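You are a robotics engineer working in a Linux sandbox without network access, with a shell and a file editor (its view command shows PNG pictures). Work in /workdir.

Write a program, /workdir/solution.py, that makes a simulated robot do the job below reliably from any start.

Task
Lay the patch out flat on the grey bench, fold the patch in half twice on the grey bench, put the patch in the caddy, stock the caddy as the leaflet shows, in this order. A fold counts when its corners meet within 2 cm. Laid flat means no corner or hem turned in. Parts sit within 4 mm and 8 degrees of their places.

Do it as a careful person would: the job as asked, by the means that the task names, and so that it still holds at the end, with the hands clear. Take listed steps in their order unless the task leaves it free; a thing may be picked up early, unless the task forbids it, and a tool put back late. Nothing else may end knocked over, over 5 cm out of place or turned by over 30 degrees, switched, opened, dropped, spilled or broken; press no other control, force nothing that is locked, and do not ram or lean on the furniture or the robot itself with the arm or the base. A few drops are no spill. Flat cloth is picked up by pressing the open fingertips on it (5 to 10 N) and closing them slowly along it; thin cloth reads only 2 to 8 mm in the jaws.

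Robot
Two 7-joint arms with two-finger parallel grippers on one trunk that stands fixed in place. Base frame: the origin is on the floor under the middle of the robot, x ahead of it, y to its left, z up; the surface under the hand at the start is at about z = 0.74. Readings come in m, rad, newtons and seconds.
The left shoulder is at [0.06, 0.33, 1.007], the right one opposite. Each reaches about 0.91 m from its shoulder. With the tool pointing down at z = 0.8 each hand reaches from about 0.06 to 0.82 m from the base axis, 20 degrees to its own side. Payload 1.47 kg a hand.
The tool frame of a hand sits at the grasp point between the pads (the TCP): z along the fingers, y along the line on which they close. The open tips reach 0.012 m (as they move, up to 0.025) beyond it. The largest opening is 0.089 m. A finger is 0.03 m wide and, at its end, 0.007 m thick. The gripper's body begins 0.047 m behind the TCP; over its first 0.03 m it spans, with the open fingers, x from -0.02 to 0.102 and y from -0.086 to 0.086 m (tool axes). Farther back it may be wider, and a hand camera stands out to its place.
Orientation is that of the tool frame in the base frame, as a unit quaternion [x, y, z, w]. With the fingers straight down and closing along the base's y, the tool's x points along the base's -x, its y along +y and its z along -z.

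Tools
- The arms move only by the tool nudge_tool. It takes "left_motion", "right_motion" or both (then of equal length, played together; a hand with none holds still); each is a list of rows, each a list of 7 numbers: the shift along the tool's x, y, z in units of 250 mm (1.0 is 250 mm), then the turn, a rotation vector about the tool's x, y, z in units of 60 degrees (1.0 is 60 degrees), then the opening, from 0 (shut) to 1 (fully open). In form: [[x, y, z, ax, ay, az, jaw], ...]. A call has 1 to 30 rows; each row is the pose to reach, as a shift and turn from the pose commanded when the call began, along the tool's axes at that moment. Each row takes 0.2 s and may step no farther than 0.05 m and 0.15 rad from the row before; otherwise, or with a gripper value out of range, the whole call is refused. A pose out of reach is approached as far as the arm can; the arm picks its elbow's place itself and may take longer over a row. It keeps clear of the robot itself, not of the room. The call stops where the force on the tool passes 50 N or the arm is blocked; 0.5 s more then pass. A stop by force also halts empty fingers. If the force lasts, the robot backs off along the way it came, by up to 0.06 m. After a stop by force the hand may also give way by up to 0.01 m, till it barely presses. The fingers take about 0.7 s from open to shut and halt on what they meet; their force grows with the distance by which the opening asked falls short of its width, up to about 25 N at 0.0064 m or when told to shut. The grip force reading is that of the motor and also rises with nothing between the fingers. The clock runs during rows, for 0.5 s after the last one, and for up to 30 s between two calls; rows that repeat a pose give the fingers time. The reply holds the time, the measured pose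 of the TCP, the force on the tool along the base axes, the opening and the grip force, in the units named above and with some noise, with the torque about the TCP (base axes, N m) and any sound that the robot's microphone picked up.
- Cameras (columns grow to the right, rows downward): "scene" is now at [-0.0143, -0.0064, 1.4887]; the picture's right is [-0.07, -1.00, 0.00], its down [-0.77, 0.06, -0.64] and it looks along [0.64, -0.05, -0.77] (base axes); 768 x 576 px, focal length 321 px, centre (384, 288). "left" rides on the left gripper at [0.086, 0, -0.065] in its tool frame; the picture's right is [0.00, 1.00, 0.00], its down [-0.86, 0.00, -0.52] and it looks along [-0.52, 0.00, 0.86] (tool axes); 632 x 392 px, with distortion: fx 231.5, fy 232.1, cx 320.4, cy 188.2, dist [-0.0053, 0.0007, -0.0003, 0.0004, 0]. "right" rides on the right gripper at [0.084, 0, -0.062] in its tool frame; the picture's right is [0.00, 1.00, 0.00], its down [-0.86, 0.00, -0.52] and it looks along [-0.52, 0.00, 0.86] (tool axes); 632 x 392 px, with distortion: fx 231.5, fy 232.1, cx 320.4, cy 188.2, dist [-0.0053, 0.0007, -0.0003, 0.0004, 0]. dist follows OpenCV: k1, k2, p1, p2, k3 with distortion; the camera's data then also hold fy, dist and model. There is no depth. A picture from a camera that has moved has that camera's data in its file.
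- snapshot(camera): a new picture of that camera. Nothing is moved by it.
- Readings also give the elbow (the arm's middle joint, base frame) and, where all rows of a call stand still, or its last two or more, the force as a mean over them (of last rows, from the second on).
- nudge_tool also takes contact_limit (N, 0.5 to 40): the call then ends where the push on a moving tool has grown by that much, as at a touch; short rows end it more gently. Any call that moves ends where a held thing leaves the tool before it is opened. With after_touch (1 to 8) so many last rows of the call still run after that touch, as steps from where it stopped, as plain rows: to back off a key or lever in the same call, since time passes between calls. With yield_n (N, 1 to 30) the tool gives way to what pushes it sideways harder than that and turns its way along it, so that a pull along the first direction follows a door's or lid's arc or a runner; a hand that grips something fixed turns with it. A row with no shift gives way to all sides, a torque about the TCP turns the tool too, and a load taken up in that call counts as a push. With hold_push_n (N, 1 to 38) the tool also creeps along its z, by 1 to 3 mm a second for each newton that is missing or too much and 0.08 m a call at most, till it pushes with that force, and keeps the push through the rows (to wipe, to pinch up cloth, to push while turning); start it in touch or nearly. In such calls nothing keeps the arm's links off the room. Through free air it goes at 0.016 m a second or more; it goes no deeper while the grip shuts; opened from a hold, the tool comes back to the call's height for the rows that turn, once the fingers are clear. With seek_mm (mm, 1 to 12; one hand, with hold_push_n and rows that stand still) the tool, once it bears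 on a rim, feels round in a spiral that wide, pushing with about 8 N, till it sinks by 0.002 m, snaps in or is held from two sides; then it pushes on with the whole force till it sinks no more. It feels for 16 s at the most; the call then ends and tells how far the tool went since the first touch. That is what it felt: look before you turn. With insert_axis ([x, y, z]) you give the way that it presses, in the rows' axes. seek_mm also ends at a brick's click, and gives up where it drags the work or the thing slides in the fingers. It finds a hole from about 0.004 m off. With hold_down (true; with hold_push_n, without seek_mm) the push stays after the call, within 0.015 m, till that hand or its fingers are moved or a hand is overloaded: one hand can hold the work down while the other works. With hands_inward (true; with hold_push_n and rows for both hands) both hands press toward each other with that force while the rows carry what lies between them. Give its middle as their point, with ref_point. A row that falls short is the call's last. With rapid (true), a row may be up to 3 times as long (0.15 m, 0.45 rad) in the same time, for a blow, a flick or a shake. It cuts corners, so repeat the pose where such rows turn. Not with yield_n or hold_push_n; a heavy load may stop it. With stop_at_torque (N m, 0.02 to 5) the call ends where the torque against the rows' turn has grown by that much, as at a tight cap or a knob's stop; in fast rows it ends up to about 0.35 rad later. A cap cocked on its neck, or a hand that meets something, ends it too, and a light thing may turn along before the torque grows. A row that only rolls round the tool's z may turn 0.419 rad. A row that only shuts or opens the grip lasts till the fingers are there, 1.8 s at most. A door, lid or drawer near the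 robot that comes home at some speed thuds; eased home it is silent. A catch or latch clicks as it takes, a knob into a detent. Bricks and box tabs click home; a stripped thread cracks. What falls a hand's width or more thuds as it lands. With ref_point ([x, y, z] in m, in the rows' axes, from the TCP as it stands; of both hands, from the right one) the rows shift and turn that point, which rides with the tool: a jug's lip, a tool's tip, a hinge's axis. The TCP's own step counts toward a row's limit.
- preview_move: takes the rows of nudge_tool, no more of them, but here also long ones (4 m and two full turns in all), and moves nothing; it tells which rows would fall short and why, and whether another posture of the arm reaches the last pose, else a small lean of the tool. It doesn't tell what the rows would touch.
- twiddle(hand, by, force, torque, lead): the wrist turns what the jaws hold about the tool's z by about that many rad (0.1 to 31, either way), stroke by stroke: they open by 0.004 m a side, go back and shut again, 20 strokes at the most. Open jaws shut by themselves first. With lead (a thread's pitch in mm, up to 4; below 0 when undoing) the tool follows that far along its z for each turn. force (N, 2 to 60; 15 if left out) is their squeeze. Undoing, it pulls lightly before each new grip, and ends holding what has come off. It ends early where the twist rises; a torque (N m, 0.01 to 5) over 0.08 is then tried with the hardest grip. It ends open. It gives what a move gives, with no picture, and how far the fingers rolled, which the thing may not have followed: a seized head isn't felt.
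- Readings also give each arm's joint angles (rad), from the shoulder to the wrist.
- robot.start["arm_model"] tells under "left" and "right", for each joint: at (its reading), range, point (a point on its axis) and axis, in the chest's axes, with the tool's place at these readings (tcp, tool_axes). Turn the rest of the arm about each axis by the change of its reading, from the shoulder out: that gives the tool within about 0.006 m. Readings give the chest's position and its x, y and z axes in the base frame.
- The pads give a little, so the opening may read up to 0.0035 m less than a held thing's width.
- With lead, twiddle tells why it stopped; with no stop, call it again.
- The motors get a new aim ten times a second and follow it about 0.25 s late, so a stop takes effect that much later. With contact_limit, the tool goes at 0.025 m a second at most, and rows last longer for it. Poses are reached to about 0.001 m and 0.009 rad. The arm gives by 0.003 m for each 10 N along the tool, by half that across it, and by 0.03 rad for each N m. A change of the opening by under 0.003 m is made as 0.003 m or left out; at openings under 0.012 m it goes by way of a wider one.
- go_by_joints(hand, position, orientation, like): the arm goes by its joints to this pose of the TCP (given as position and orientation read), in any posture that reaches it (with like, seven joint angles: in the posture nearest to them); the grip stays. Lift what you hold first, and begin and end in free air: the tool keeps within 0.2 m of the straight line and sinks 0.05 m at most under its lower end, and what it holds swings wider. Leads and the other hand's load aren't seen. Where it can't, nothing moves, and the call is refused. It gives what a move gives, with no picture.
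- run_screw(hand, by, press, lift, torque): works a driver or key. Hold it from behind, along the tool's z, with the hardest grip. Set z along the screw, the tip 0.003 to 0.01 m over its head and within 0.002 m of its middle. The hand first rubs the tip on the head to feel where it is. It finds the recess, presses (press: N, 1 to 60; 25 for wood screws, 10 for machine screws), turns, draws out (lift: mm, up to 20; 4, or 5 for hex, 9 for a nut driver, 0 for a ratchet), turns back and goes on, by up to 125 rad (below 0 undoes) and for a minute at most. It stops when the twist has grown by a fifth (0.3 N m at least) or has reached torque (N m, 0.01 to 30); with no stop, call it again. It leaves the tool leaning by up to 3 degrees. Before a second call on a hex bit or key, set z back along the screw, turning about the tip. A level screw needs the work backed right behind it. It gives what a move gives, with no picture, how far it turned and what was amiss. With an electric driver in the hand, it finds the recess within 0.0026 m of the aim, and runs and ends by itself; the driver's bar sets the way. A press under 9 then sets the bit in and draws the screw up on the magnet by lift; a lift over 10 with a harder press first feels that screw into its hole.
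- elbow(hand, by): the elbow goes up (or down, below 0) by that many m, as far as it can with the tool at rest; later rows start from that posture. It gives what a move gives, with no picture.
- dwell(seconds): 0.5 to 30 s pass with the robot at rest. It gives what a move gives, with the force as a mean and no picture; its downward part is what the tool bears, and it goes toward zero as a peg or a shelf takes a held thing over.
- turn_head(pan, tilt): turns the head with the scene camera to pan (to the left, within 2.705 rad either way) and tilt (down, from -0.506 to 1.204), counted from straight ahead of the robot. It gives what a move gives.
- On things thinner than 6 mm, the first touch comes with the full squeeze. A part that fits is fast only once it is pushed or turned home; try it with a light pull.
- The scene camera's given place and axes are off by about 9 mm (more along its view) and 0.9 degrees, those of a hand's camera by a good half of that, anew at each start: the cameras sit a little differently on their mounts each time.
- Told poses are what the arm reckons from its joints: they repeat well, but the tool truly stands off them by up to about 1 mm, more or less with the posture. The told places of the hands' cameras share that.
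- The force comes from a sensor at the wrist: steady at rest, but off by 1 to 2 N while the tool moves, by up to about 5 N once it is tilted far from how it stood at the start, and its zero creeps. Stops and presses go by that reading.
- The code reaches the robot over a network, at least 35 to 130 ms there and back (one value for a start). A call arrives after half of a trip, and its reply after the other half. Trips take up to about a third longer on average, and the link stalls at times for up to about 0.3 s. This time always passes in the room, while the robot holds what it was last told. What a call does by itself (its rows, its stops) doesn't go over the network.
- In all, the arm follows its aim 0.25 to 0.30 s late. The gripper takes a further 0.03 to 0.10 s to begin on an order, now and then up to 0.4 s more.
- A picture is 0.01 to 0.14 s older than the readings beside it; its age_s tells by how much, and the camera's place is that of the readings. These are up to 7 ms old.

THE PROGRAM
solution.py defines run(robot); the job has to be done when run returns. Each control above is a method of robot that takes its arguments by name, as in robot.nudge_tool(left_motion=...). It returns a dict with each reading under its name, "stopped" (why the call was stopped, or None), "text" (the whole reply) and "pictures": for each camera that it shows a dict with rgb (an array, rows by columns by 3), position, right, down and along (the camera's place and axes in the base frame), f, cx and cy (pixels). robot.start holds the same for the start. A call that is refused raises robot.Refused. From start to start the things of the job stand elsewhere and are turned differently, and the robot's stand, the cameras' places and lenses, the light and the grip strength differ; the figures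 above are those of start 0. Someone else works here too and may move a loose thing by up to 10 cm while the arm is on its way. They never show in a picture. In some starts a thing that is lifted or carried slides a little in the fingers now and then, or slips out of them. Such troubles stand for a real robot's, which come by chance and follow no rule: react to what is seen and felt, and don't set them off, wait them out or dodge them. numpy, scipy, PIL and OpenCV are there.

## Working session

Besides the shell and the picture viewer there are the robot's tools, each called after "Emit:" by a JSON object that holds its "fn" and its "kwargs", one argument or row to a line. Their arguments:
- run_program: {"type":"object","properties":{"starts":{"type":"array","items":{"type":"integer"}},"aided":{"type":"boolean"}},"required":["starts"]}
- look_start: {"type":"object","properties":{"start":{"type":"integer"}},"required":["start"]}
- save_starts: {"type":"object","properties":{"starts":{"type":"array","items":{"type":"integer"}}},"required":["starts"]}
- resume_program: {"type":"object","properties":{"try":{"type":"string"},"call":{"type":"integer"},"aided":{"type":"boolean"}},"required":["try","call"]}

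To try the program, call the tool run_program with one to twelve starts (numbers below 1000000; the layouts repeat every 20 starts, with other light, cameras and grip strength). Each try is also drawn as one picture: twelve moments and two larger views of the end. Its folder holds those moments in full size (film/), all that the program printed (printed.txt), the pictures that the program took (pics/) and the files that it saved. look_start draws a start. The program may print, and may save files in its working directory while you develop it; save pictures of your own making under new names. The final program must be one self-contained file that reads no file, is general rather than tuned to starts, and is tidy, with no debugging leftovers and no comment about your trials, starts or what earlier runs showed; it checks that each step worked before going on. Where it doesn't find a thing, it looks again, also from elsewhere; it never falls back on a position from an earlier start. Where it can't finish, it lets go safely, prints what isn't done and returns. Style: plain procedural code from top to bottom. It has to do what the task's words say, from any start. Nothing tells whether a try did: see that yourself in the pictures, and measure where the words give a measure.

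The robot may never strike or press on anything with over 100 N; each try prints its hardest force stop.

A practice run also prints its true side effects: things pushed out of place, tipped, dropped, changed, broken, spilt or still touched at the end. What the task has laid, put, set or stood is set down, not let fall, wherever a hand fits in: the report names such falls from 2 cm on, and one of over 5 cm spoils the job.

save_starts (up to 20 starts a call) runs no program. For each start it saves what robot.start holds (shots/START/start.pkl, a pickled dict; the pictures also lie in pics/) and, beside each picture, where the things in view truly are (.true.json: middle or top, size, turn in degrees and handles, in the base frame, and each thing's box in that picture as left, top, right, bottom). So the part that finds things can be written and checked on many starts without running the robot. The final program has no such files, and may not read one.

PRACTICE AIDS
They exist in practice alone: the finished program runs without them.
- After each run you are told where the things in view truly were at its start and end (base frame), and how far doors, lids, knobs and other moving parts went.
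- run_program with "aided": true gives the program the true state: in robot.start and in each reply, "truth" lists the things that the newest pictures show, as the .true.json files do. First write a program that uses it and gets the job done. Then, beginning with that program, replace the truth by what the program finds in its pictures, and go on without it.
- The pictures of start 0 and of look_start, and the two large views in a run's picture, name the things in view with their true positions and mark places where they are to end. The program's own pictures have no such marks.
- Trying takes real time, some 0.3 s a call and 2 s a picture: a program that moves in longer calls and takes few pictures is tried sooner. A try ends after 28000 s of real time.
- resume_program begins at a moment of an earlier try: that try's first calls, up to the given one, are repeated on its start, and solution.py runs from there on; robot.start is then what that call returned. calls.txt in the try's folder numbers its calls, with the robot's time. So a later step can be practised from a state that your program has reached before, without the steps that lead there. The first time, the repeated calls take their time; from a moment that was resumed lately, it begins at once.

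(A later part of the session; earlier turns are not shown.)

View /tmp/m0.png

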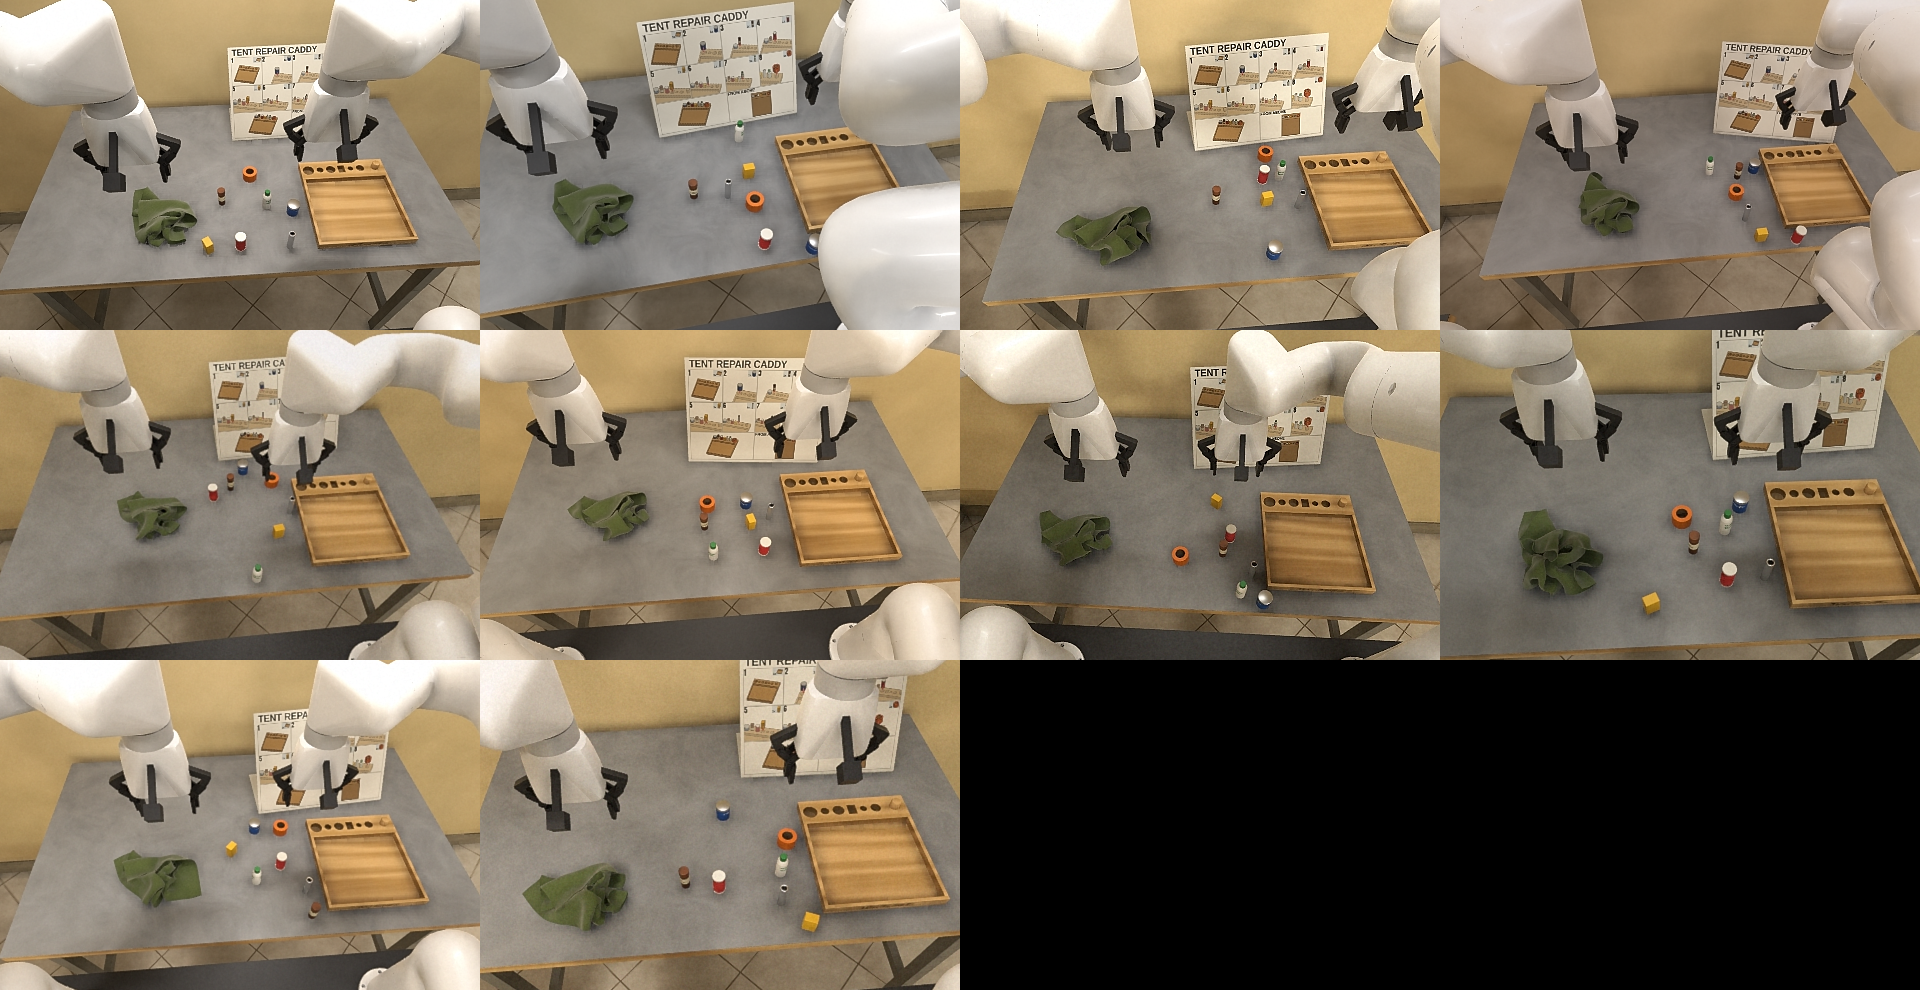

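View /tmp/m1.png

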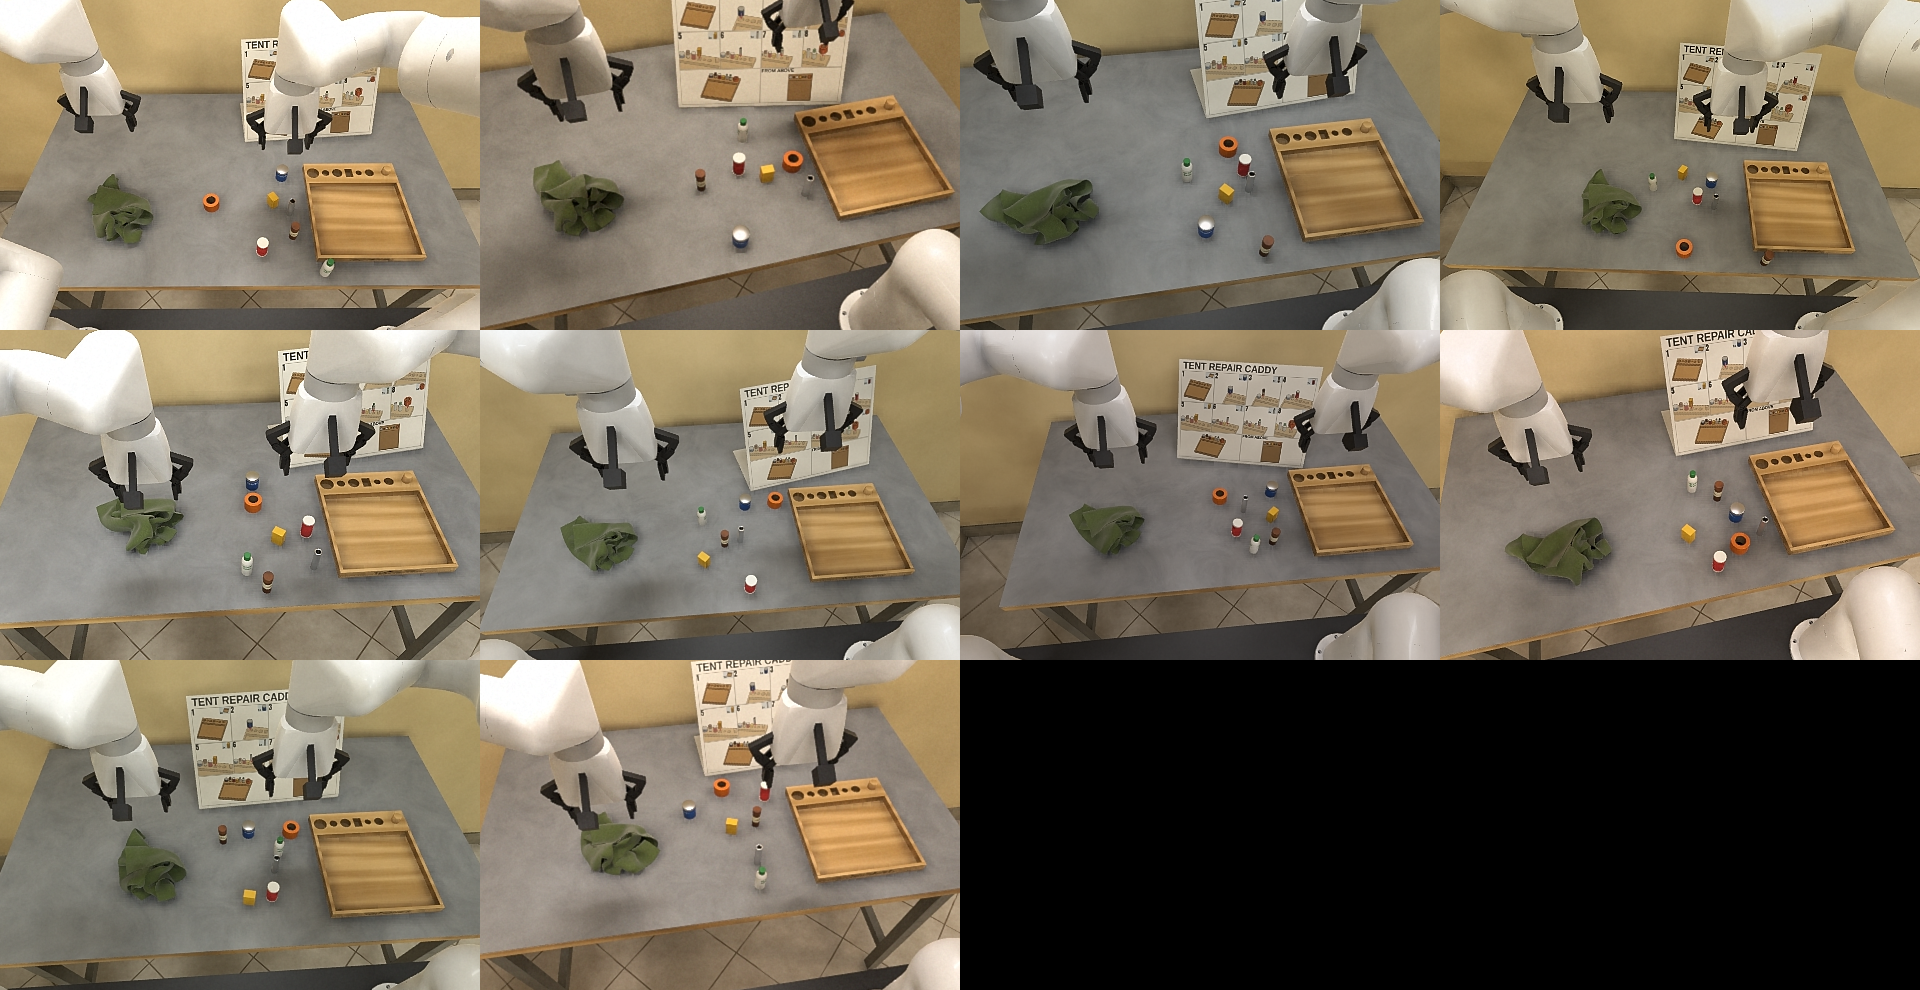

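```bash
mkdir -p /workdir/dev; cd /workdir; cat > dev/base0.py <<'EOF'
import numpy as np, cv2, pickle, time
from scipy.spatial.transform import Rotation as Rot
S = {}
def note(r):
    S['r'] = r
    return r
def pose(h):
    r = S['r']
    return np.array(r[h+'_position']), Rot.from_quat(r[h+'_orientation'])
def down(yaw=0.0, pitch=0.0, roll=0.0):
    return Rot.from_euler('z', yaw, degrees=True)*Rot.from_euler('y', -pitch, degrees=True)*Rot.from_euler('x', roll, degrees=True)*Rot.from_quat([0,1,0,0])
def move(step=0.04, **kw):
    goals = {h: kw.pop(h) for h in ('left','right') if h in kw}
    while True:
        n = 1
        for h,(p,R,j) in goals.items():
            p0,R0 = pose(h)
            n = max(n, int(np.ceil(np.linalg.norm(np.array(p)-p0)/step)), int(np.ceil((R0.inv()*R).magnitude()/0.13)))
        args = {}
        for h,(p,R,j) in goals.items():
            p0,R0 = pose(h)
            d = R0.inv().apply(np.array(p)-p0)/0.25; w = (R0.inv()*R).as_rotvec()/(np.pi/3)
            args[h+'_motion'] = [[*(d*k/n),*(w*k/n),j] for k in range(1,min(n,30)+1)]
        t=time.time()
        r = note(S['robot'].nudge_tool(**args, **kw))
        print('move', n, r['stopped'], r['clock'], list(r.get('pictures',{})), {h:(r[h+'_position'],r[h+'_force'],r[h+'_gripper_width']) for h in goals}, 'real %.1f'%(time.time()-t))
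        if n <= 30 or r['stopped']: return r
def snap(c):
    t=time.time()
    r = S['robot'].snapshot(camera=c)
    print('snap real %.1f'%(time.time()-t))
    return r
EOF
cat dev/base0.py > solution.py; cat >> solution.py <<'EOF'
def run(robot):
    S['robot']=robot; note(robot.start)
    r=move(right=([0.55,-0.2,0.98],down(0,45),1))
    print(r['text'])
    r=snap('right'); print(r['text']); print(r.keys())
    move(right=([0.68,-0.10,0.99],down(0,38),1)); snap('right')
    move(right=([0.68,-0.26,0.99],down(0,38),1)); snap('right')
    move(right=([0.69,-0.26,0.90],down(0,38),1)); snap('right')
    move(right=([0.69,-0.10,0.90],down(0,38),1)); snap('right')
    move(right=([0.55,-0.43,0.95],down(0,0),1)); snap('right')
    move(right=([0.60,-0.43,0.85],down(0,0),1)); snap('right')
    move(right=([0.52,-0.43,0.87],down(0,-31),1)); snap('right')
    move(left=([0.42,0.2,0.93],down(0,-31),1)); snap('left'); snap('scene')
EOF
```

```text
(no output)
```

Emit:
{"fn": "run_program", "kwargs": {
  "starts": [1],
  "aided": true
}}

```text
start 1: the program ran to its end; ended at 16 s after 19 calls; force stops 0; side effects: none; picture: runs/002_start1/film.png
truly, at the start (base frame, m): patch middle [0.472, 0.204, 0.758], its own corners [[0.459, 0.22, 0.741], [0.395, 0.153, 0.761], [0.431, 0.243, 0.76], [0.558, 0.289, 0.741]], 24% lying open; grey bench top [0.625, -0.1, 0.74], turned -90.0 degrees; caddy top [0.443, -0.43, 0.746], turned -90.0 degrees; eyelet tin middle [0.288, -0.298, 0.76], turned -111.0 degrees; needle case middle [0.478, -0.045, 0.771], turned 81.0 degrees; twine spool middle [0.316, -0.188, 0.768], turned 140.0 degrees; beeswax block middle [0.519, -0.195, 0.761], turned -178.0 degrees; pole splint middle [0.464, -0.13, 0.773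], turned -53.0 degrees; seam sealer bottle middle [0.651, -0.198, 0.775], turned -32.0 degrees; patch tape roll middle [0.427, -0.191, 0.755], turned -143.0 degrees; caddy middle [0.475, -0.43, 0.762], turned -90.0 degrees; leaflet middle [0.804, -0.177, 0.873], turned -85.0 degrees
truly, at the end (base frame, m): patch middle [0.472, 0.204, 0.758], its own corners [[0.459, 0.22, 0.741], [0.395, 0.153, 0.761], [0.431, 0.243, 0.76], [0.558, 0.289, 0.741]], 24% lying open; grey bench top [0.625, -0.1, 0.74], turned -90.0 degrees; caddy top [0.443, -0.43, 0.746], turned -90.0 degrees; eyelet tin middle [0.288, -0.298, 0.76], turned -111.0 degrees; needle case middle [0.478, -0.045, 0.771], turned 81.0 degrees; twine spool middle [0.316, -0.188, 0.768], turned 140.0 degrees; beeswax block middle [0.519, -0.195, 0.761], turned -178.0 degrees; pole splint middle [0.464, -0.13, 0.773], turned -53.0 degrees; seam sealer bottle middle [0.651, -0.198, 0.775], turned -32.0 degrees; patch tape roll middle [0.427, -0.191, 0.755], turned -143.0 degrees; caddy middle [0.475, -0.43, 0.762], turned -90.0 degrees; leaflet middle [0.804, -0.177, 0.873], turned -85.0 degrees
move 7 None 2.0 [] {'right': ([0.5496, -0.2001, 0.9801], [-0.2, 0.1, 0.0], 0.0887)} real 2.8
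clock: 2.0
left_position: [0.3647, 0.143, 1.0809]
left_orientation: [0.0, 1.0, 0.0, 0.0]
left_force: [0.1, -0.1, 0.0]
left_ft_torque: [0.01, 0.02, -0.01]
left_gripper_width: 0.0887
left_grip_force: 0.0
left_joint angles: [1.072, -0.454, -0.403, 2.11, -0.175, 1.454, -2.417]
left_elbow: [0.037, 0.4142, 1.292]
right_position: [0.5496, -0.2001, 0.9801]
right_orientation: [0.0, 0.924, -0.001, 0.382]
right_force: [-0.2, 0.1, 0.0]
right_ft_torque: [0.05, -0.07, -0.05]
right_gripper_width: 0.0887
right_grip_force: 0.1
right_joint angles: [-1.023, -0.796, 1.36, 2.449, 1.372, 0.384, 2.512]
right_elbow: [-0.0011, -0.1311, 1.22]
right joints allow a turn about the tool's z of: [0.524, -6.283]
chest position: [-0.0002, 0.0001, 1.0069]
chest axes: [[1.0, 0.0, -0.0001], [0.0, 1.0, 0.0], [0.0001, 0.0, 1.0]]
head pan, tilt: [-0.155, 0.963]
snap real 1.0
taken
dict_keys(['stopped', 'text', 'taken', 'truth', 'pictures'])
move 5 None 3.8 [] {'right': ([0.6806, -0.0992, 0.9901], [0.0, -0.1, 0.1], 0.0887)} real 2.3
snap real 1.0
move 5 None 5.5 [] {'right': ([0.6793, -0.2601, 0.9901], [-0.4, -0.1, -0.1], 0.0887)} real 2.5
snap real 1.4
move 3 None 6.7 [] {'right': ([0.6901, -0.2603, 0.8995], [-0.4, 0.0, 0.1], 0.0887)} real 1.7
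snap real 1.0
move 5 None 8.4 [] {'right': ([0.6902, -0.1012, 0.8999], [-0.2, -0.1, 0.1], 0.0887)} real 1.8
snap real 1.0
move 10 None 11.1 [] {'right': ([0.55, -0.4285, 0.9489], [-0.1, -0.1, 0.1], 0.0887)} real 2.8
snap real 1.4
move 3 None 12.3 [] {'right': ([0.5999, -0.4322, 0.8505], [0.1, -0.5, 0.3], 0.0887)} real 1.7
snap real 1.2
move 5 None 13.9 [] {'right': ([0.5205, -0.4292, 0.8705], [-0.2, -0.1, 0.2], 0.0887)} real 1.5
snap real 1.1
move 5 None 15.8 [] {'left': ([0.4202, 0.2001, 0.9298], [1.1, 0.4, 1.9], 0.0887)} real 1.9
snap real 1.2
snap real 1.1
```

```bash
cd /workdir/runs/002_start1; ls . pics film; cat calls.txt | cut -c1-200; python3 -c "
from PIL import Image
import glob
f=sorted(glob.glob('pics/*right.png'))
print(f)
W=Image.new('RGB',(2*948,2*588))
for i,n in enumerate(f[-7:-3]):
    W.paste(Image.open(n).rotate(180).resize((948,588),Image.LANCZOS),((i%2)*948,(i//2)*588))
W.save('/tmp/a.png')
W=Image.new('RGB',(2*948,2*588))
for i,n in enumerate(f[-3:]+sorted(glob.glob('pics/*left.png'))[-1:]):
    W.paste(Image.open(n).rotate(180).resize((948,588),Image.LANCZOS),((i%2)*948,(i//2)*588))
W.save('/tmp/b.png')
"
```

```text
.:
calls.txt
film
film.png
pics
printed.txt
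solution.py

film:
00_0s.png
01_0s.png
02_5s.png
03_5s.png
04_5s.png
05_11s.png
06_11s.png
07_16s.png
08_16s.png
09_16s.png
10_16s.png
11_16s.png

pics:
000_left.json
000_left.png
000_right.json
000_right.png
000_scene.json
000_scene.png
002_right.json
002_right.png
004_right.json
004_right.png
007_right.json
007_right.png
009_right.json
009_right.png
011_right.json
011_right.png
014_right.json
014_right.png
016_right.json
016_right.png
018_right.json
018_right.png
020_left.json
020_left.png
021_scene.json
021_scene.png
1 2.0 s nudge_tool
2 2.0 s snapshot
3 3.8 s nudge_tool
4 3.9 s snapshot
5 5.5 s nudge_tool
6 5.5 s snapshot
7 6.7 s nudge_tool
8 6.8 s snapshot
9 8.4 s nudge_tool
10 8.4 s snapshot
11 11.1 s nudge_tool
12 11.1 s snapshot
13 12.3 s nudge_tool
14 12.3 s snapshot
15 13.9 s nudge_tool
16 14.0 s snapshot
17 15.8 s nudge_tool
18 15.8 s snapshot
19 15.9 s snapshot
['pics/000_right.png', 'pics/002_right.png', 'pics/004_right.png', 'pics/007_right.png', 'pics/009_right.png', 'pics/011_right.png', 'pics/014_right.png', 'pics/016_right.png', 'pics/018_right.png']
```

View /tmp/a.png

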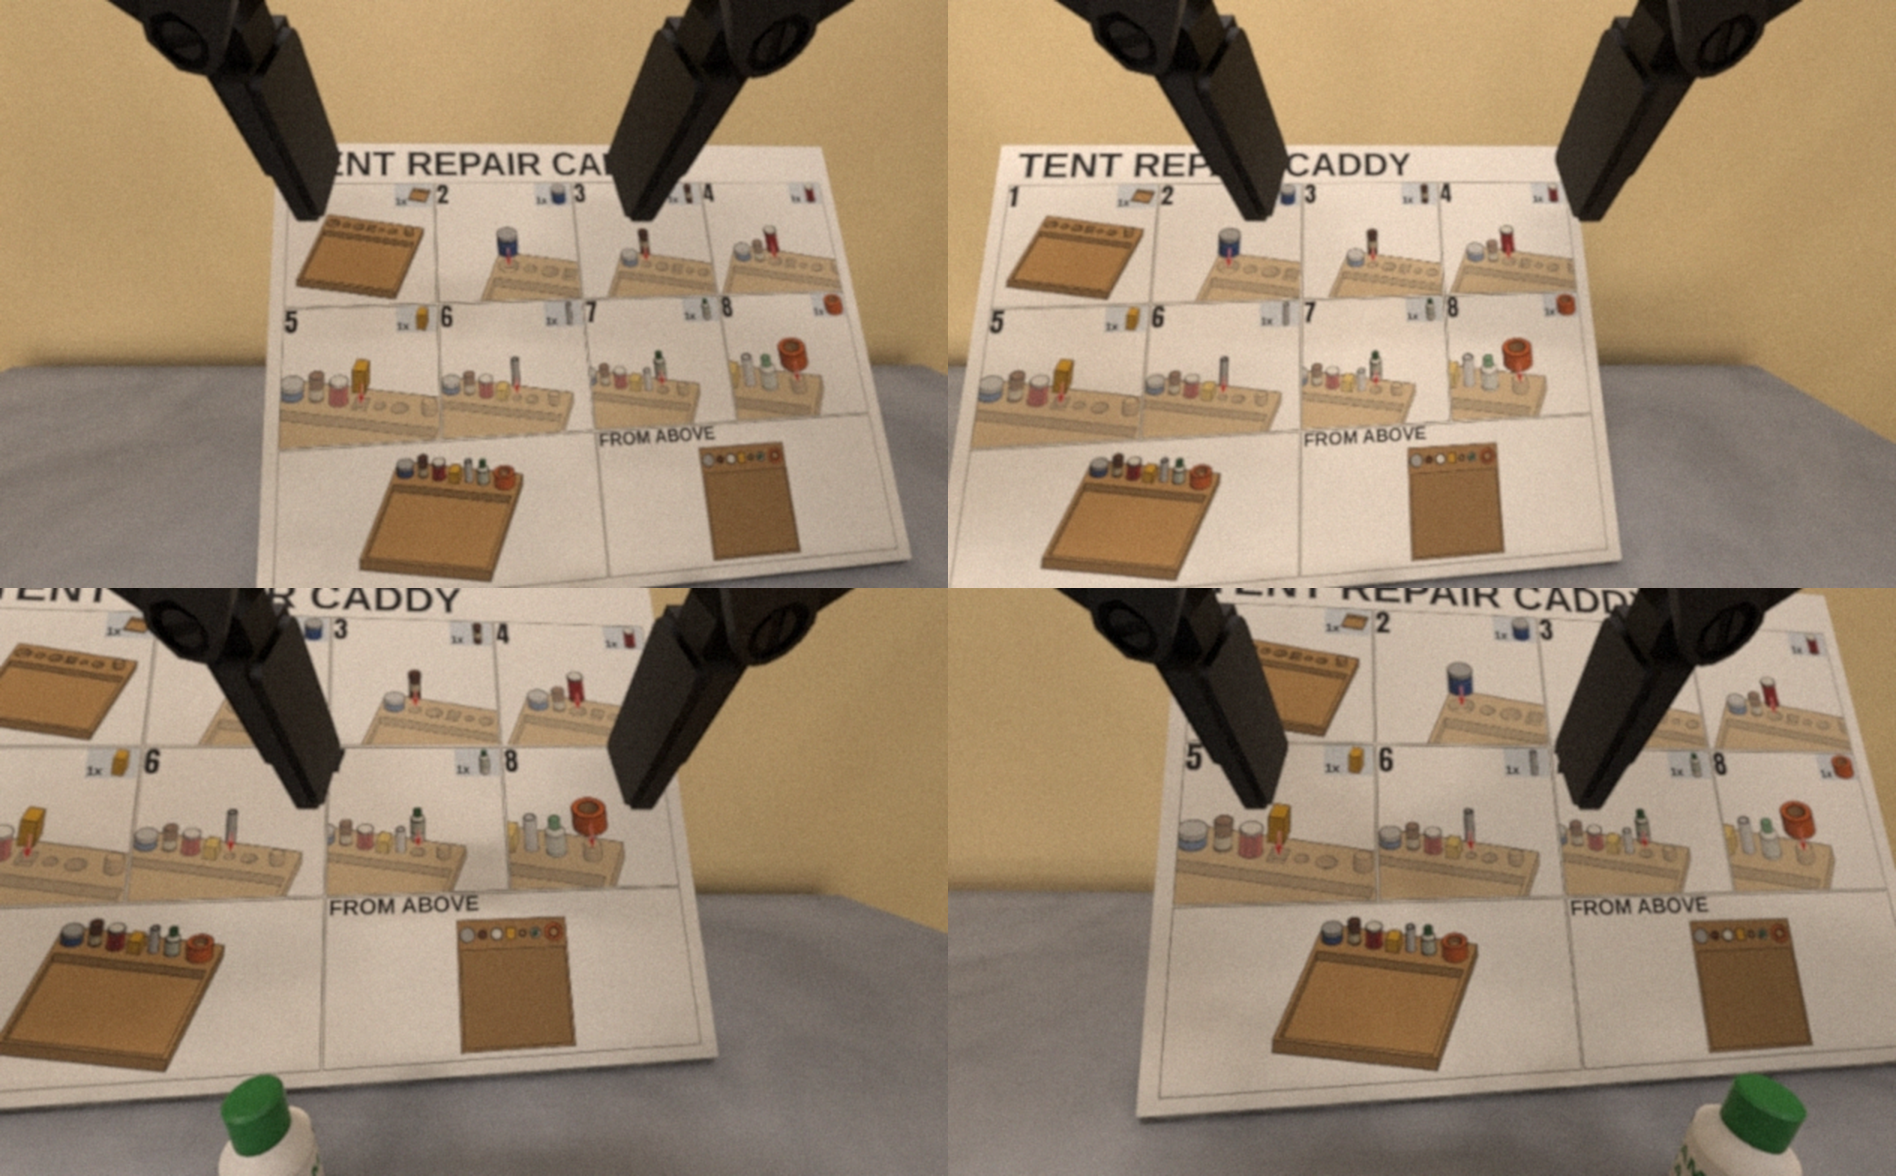

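View /tmp/b.png

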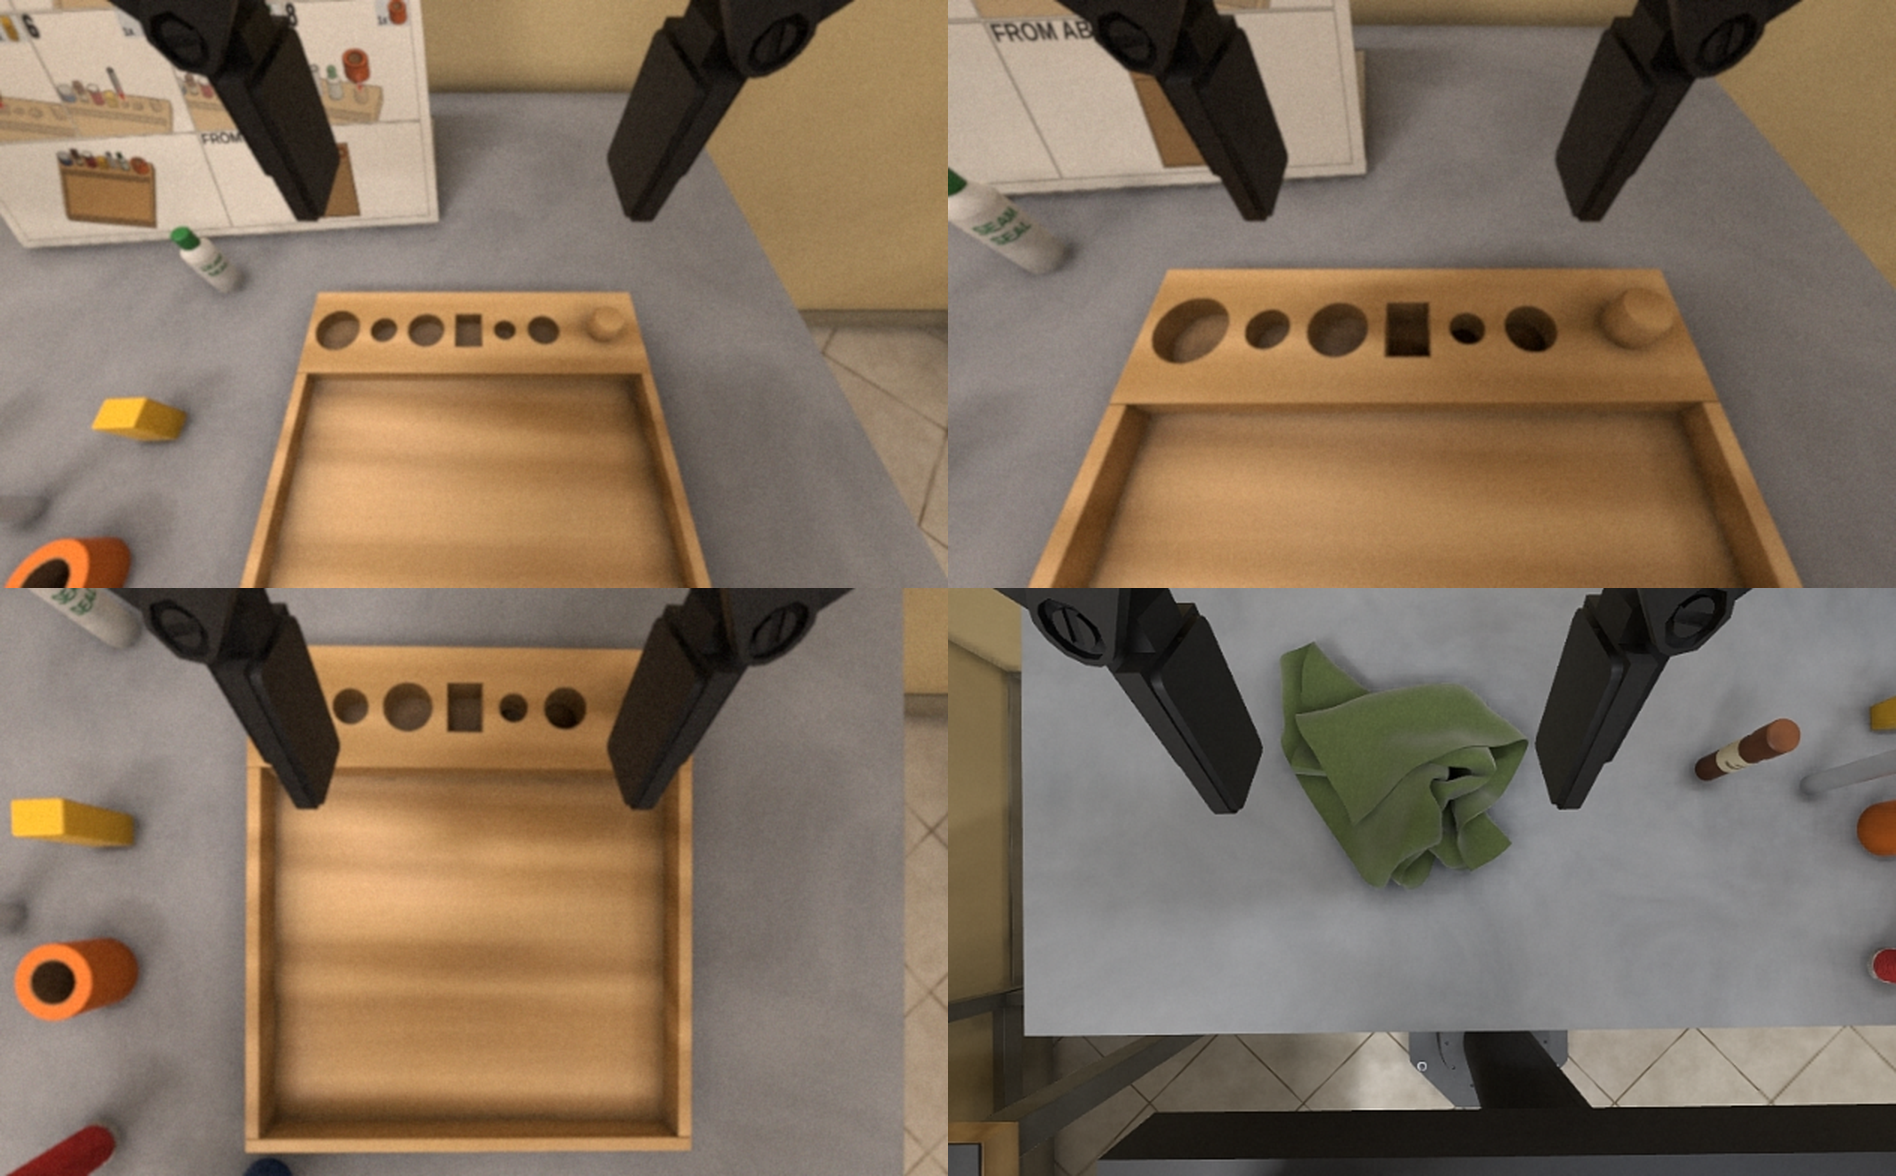

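```bash
cd /workdir; cat >> dev/base0.py <<'EOF'
def patch(r):
    for t in r['truth']:
        if t['name']=='patch': return t
def look(c='scene'):
    r=S['robot'].snapshot(camera=c)
    try:
        tr=r['truth']
        print('  look',c,[ (t['own_corners'],t['lies_open'],t['top_z'],t['centre']) for t in tr if t['name']=='patch'])
    except Exception as e: print('truth?',e, str(r.get('truth'))[:500])
    return r
def rows(h, rr, **kw):
    t=time.time()
    r=note(S['robot'].nudge_tool(**{h+'_motion':rr},**kw))
    print('rows',len(rr),r['stopped'],r['clock'],r[h+'_position'],r[h+'_force'],r[h+'_gripper_width'],r[h+'_grip_force'],'real %.1f'%(time.time()-t), [l for l in r['text'].split('\n') if not l.startswith(('left','right','chest','head','clock'))])
    return r
EOF
cat dev/base0.py > solution.py; cat >> solution.py <<'EOF'
def run(robot):
    S['robot']=robot; note(robot.start)
    print(robot.start['truth'])
    c=np.array([0.558,0.289,0.741])
    g=c+[-0.02,-0.012,0]
    move(left=([g[0],g[1],0.80],down(-55),0.45)); look('left')
    move(left=([g[0],g[1],0.75],down(-55),0.45),contact_limit=4); look('left')
    rows('left',[[0,0,0,0,0,0,0.45]]*3+[[0,0,0,0,0,0,0.45*(1-k/8)] for k in range(1,9)]+[[0,0,0,0,0,0,0]]*3,hold_push_n=7); look('left')
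    move(left=([g[0],g[1],0.85],down(-55),0)); look('left'); look()
    move(left=([0.5,0.25,1.0],down(-55),0)); look('left'); look()
    move(left=([0.5,0.25,1.22],down(-55),0)); look('left'); look()
    move(right=([0.5,-0.1,1.0],down(90,40),1)); look('right')
    move(left=([0.5,0.25,1.22],down(0),0)); look('right'); look()
    move(left=([0.5,0.25,1.22],down(50),0)); look('right'); look()
    move(left=([0.62,0.25,1.17],down(0),0)); look()
    move(left=([0.28,0.25,0.80],down(0),0),step=0.03); look(); look('left')
    move(left=([0.28,0.25,0.77],down(0),0),step=0.03); 
    move(left=([0.28,0.25,0.77],down(0),0.6),step=0.03); 
    move(left=([0.45,0.25,1.0],down(0,-31),1),step=0.03); look('left'); look()
EOF
```

```text
(no output)
```

Emit:
{"fn": "run_program", "kwargs": {
  "starts": [1],
  "aided": true
}}

```text
start 1: the program ran to its end; ended at 35 s after 33 calls; force stops 0; side effects: none; picture: runs/003_start1/film.png
truly, at the start (base frame, m): patch middle [0.472, 0.204, 0.758], its own corners [[0.459, 0.22, 0.741], [0.395, 0.153, 0.761], [0.431, 0.243, 0.76], [0.558, 0.289, 0.741]], 24% lying open; grey bench top [0.625, -0.1, 0.74], turned -90.0 degrees; caddy top [0.443, -0.43, 0.746], turned -90.0 degrees; eyelet tin middle [0.288, -0.298, 0.76], turned -111.0 degrees; needle case middle [0.478, -0.045, 0.771], turned 81.0 degrees; twine spool middle [0.316, -0.188, 0.768], turned 140.0 degrees; beeswax block middle [0.519, -0.195, 0.761], turned -178.0 degrees; pole splint middle [0.464, -0.13, 0.773], turned -53.0 degrees; seam sealer bottle middle [0.651, -0.198, 0.775], turned -32.0 degrees; patch tape roll middle [0.427, -0.191, 0.755], turned -143.0 degrees; caddy middle [0.475, -0.43, 0.762], turned -90.0 degrees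; leaflet middle [0.804, -0.177, 0.873], turned -85.0 degrees
truly, at the end (base frame, m): patch middle [0.417, 0.25, 0.753], its own corners [[0.578, 0.224, 0.741], [0.557, 0.242, 0.743], [0.306, 0.299, 0.741], [0.448, 0.299, 0.746]], 31% lying open; grey bench top [0.625, -0.1, 0.74], turned -90.0 degrees; caddy top [0.443, -0.43, 0.746], turned -90.0 degrees; eyelet tin middle [0.288, -0.298, 0.76], turned -111.0 degrees; needle case middle [0.478, -0.045, 0.771], turned 81.0 degrees; twine spool middle [0.316, -0.188, 0.768], turned 140.0 degrees; beeswax block middle [0.519, -0.195, 0.761], turned -178.0 degrees; pole splint middle [0.464, -0.13, 0.773], turned -53.0 degrees; seam sealer bottle middle [0.651, -0.198, 0.775], turned -32.0 degrees; patch tape roll middle [0.427, -0.191, 0.755], turned -143.0 degrees; leaflet middle [0.804, -0.177, 0.873], turned -85.0 degrees; caddy middle [0.475, -0.43, 0.762], turned -90.0 degrees
1.1938], [0.0, 0.0, -0.3], 0.0015)} real 7.5
  look left [([[0.475, 0.253, 0.79], [0.541, 0.226, 0.856], [0.47, 0.322, 1.105], [0.513, 0.275, 0.957]], 0.12, 1.174, [0.497, 0.263, 0.981])]
  look scene [([[0.48, 0.26, 0.789], [0.546, 0.229, 0.856], [0.472, 0.321, 1.105], [0.516, 0.278, 0.958]], 0.12, 1.174, [0.5, 0.266, 0.981])]
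move 13 None 18.7 [] {'right': ([0.4993, -0.099, 1.0], [-0.3, -0.5, 0.1], 0.0887)} real 9.8
  look right [([[0.476, 0.256, 0.789], [0.538, 0.232, 0.855], [0.47, 0.32, 1.104], [0.506, 0.279, 0.956]], 0.11, 1.173, [0.495, 0.265, 0.98])]
move 8 None 20.9 [] {'left': ([0.4997, 0.2494, 1.2194], [0.0, -0.2, -0.4], 0.0015)} real 8.7
  look right [([[0.484, 0.223, 0.815], [0.535, 0.272, 0.88], [0.423, 0.257, 1.13], [0.478, 0.265, 0.981]], 0.11, 1.2, [0.485, 0.249, 1.006])]
  look scene [([[0.484, 0.223, 0.815], [0.534, 0.272, 0.88], [0.425, 0.259, 1.129], [0.478, 0.265, 0.981]], 0.11, 1.2, [0.485, 0.249, 1.006])]
move 7 None 23.1 [] {'left': ([0.5002, 0.2505, 1.2201], [0.2, 0.1, -0.2], 0.0015)} real 7.7
  look right [([[0.509, 0.22, 0.815], [0.501, 0.292, 0.88], [0.449, 0.196, 1.129], [0.472, 0.241, 0.982]], 0.11, 1.201, [0.49, 0.238, 1.006])]
  look scene [([[0.508, 0.22, 0.814], [0.501, 0.291, 0.88], [0.448, 0.197, 1.129], [0.471, 0.242, 0.981]], 0.11, 1.201, [0.49, 0.238, 1.006])]
move 7 None 25.2 [] {'left': ([0.62, 0.2502, 1.17], [-0.3, -0.5, -0.1], 0.0015)} real 6.4
  look scene [([[0.616, 0.231, 0.764], [0.679, 0.26, 0.833], [0.55, 0.268, 1.076], [0.614, 0.273, 0.931]], 0.12, 1.151, [0.616, 0.252, 0.955])]
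move 17 None 29.4 [] {'left': ([0.2785, 0.2523, 0.8012], [0.3, -0.2, 0.1], 0.0015)} real 18.7
  look scene [([[0.578, 0.224, 0.741], [0.563, 0.248, 0.741], [0.305, 0.294, 0.741], [0.45, 0.299, 0.746]], 0.29, 0.785, [0.419, 0.25, 0.756])]
  look left [([[0.578, 0.224, 0.741], [0.563, 0.248, 0.741], [0.305, 0.294, 0.741], [0.45, 0.299, 0.746]], 0.29, 0.785, [0.419, 0.25, 0.756])]
move 2 None 30.5 [] {'left': ([0.2794, 0.2498, 0.7698], [0.0, 0.0, 0.9], 0.0015)} real 4.8
move 1 None 31.8 [] {'left': ([0.2805, 0.2504, 0.7703], [0.1, -0.2, 0.1], 0.0536)} real 6.2
move 10 None 34.4 [] {'left': ([0.4504, 0.2508, 0.9996], [1.3, 0.2, 1.8], 0.0883)} real 5.8
  look left [([[0.578, 0.224, 0.741], [0.557, 0.242, 0.743], [0.306, 0.299, 0.741], [0.448, 0.299, 0.746]], 0.31, 0.784, [0.417, 0.25, 0.753])]
  look scene [([[0.578, 0.224, 0.741], [0.557, 0.242, 0.743], [0.306, 0.299, 0.741], [0.448, 0.299, 0.746]], 0.31, 0.784, [0.417, 0.25, 0.753])]
```

```bash
cd /workdir; cat > dev/mont.py <<'EOF'
import sys,glob,os
from PIL import Image, ImageDraw
# usage: mont.py out cols scale files...
out,cols,sc=sys.argv[1],int(sys.argv[2]),float(sys.argv[3]); fs=sys.argv[4:]
w,h=int(632*sc),int(392*sc)
W=Image.new('RGB',(cols*w,((len(fs)+cols-1)//cols)*h))
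for i,f in enumerate(fs):
    im=Image.open(f).convert('RGB')
    if 'scene' in f and im.size==(768,576): im=im.crop((68,40,700,432))
    elif im.size==(632,392): im=im.rotate(180)
    k=min(w/im.size[0],h/im.size[1])
    im=im.resize((int(im.size[0]*k),int(im.size[1]*k)),Image.LANCZOS)
    d=ImageDraw.Draw(im); d.rectangle((0,0,130,12),fill=(0,0,0)); d.text((2,0),os.path.basename(f)[:-4],fill=(255,255,0))
    W.paste(im,((i%cols)*w,(i//cols)*h))
W.save(out)
EOF
cd runs/003_start1; cut -c1-260 printed.txt | head -20; python3 ../../dev/mont.py /tmp/a.png 4 0.78 $(ls pics/*.png | tail -n +4)
```

```text
[{'name': 'patch', 'centre': [0.472, 0.204, 0.758], 'corners': [[0.401, 0.142, 0.756], [0.496, 0.105, 0.754], [0.568, 0.301, 0.752], [0.486, 0.298, 0.741]], 'top_z': 0.8, 'own_corners': [[0.459, 0.22, 0.741], [0.395, 0.153, 0.761], [0.431, 0.243, 0.76], [0.558
move 9 None 2.8 [] {'left': ([0.5278, 0.2704, 0.8153], [0.0, -0.2, -0.1], 0.0397)} real 4.2
  look left [([[0.459, 0.22, 0.741], [0.395, 0.153, 0.761], [0.431, 0.243, 0.76], [0.558, 0.289, 0.741]], 0.24, 0.8, [0.472, 0.204, 0.758])]
move 2 None 3.6 [] {'left': ([0.5287, 0.2715, 0.8118], [0.0, -0.1, 0.1], 0.0397)} real 0.9
  look left [([[0.459, 0.22, 0.741], [0.395, 0.153, 0.761], [0.431, 0.243, 0.76], [0.558, 0.289, 0.741]], 0.24, 0.8, [0.472, 0.204, 0.758])]
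rows 14 None 10.3 [0.529, 0.2721, 0.768] [-1.4, -0.1, 7.6] 0.0015 27.1 real 23.4 []
  look left [([[0.459, 0.221, 0.741], [0.396, 0.151, 0.76], [0.439, 0.265, 0.774], [0.557, 0.296, 0.741]], 0.26, 0.8, [0.474, 0.21, 0.757])]
move 3 None 11.1 [] {'left': ([0.5283, 0.2705, 0.7735], [0.0, -0.1, 0.2], 0.0015)} real 4.1
  look left [([[0.459, 0.221, 0.741], [0.396, 0.151, 0.76], [0.437, 0.264, 0.77], [0.558, 0.298, 0.741]], 0.26, 0.8, [0.474, 0.21, 0.757])]
  look scene [([[0.459, 0.221, 0.741], [0.396, 0.151, 0.76], [0.436, 0.264, 0.77], [0.558, 0.298, 0.741]], 0.26, 0.8, [0.474, 0.21, 0.757])]
move 6 None 13.1 [] {'left': ([0.4996, 0.2503, 1.0008], [0.0, -0.1, -0.3], 0.0015)} real 9.0
  look left [([[0.464, 0.216, 0.741], [0.486, 0.111, 0.741], [0.465, 0.312, 0.907], [0.484, 0.252, 0.767]], 0.19, 0.981, [0.462, 0.238, 0.813])]
  look scene [([[0.464, 0.216, 0.741], [0.486, 0.111, 0.741], [0.466, 0.311, 0.906], [0.486, 0.244, 0.766]], 0.19, 0.98, [0.462, 0.236, 0.813])]
move 6 None 15.2 [] {'left': ([0.5008, 0.2511, 1.1938], [0.0, 0.0, -0.3], 0.0015)} real 7.5
  look left [([[0.475, 0.253, 0.79], [0.541, 0.226, 0.856], [0.47, 0.322, 1.105], [0.513, 0.275, 0.957]], 0.12, 1.174, [0.497, 0.263, 0.981])]
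  look scene [([[0.48, 0.26, 0.789], [0.546, 0.229, 0.856], [0.472, 0.321, 1.105], [0.516, 0.278, 0.958]], 0.12, 1.174, [0.5, 0.266, 0.981])]
move 13 None 18.7 [] {'right': ([0.4993, -0.099, 1.0], [-0.3, -0.5, 0.1], 0.0887)} real 9.8
  look right [([[0.476, 0.256, 0.789], [0.538, 0.232, 0.855], [0.47, 0.32, 1.104], [0.506, 0.279, 0.956]], 0.11, 1.173, [0.495, 0.265, 0.98])]
move 8 None 20.9 [] {'left': ([0.4997, 0.2494, 1.2194], [0.0, -0.2, -0.4], 0.0015)} real 8.7
  look right [([[0.484, 0.223, 0.815], [0.535, 0.272, 0.88], [0.423, 0.257, 1.13], [0.478, 0.265, 0.981]], 0.11, 1.2, [0.485, 0.249, 1.006])]
```

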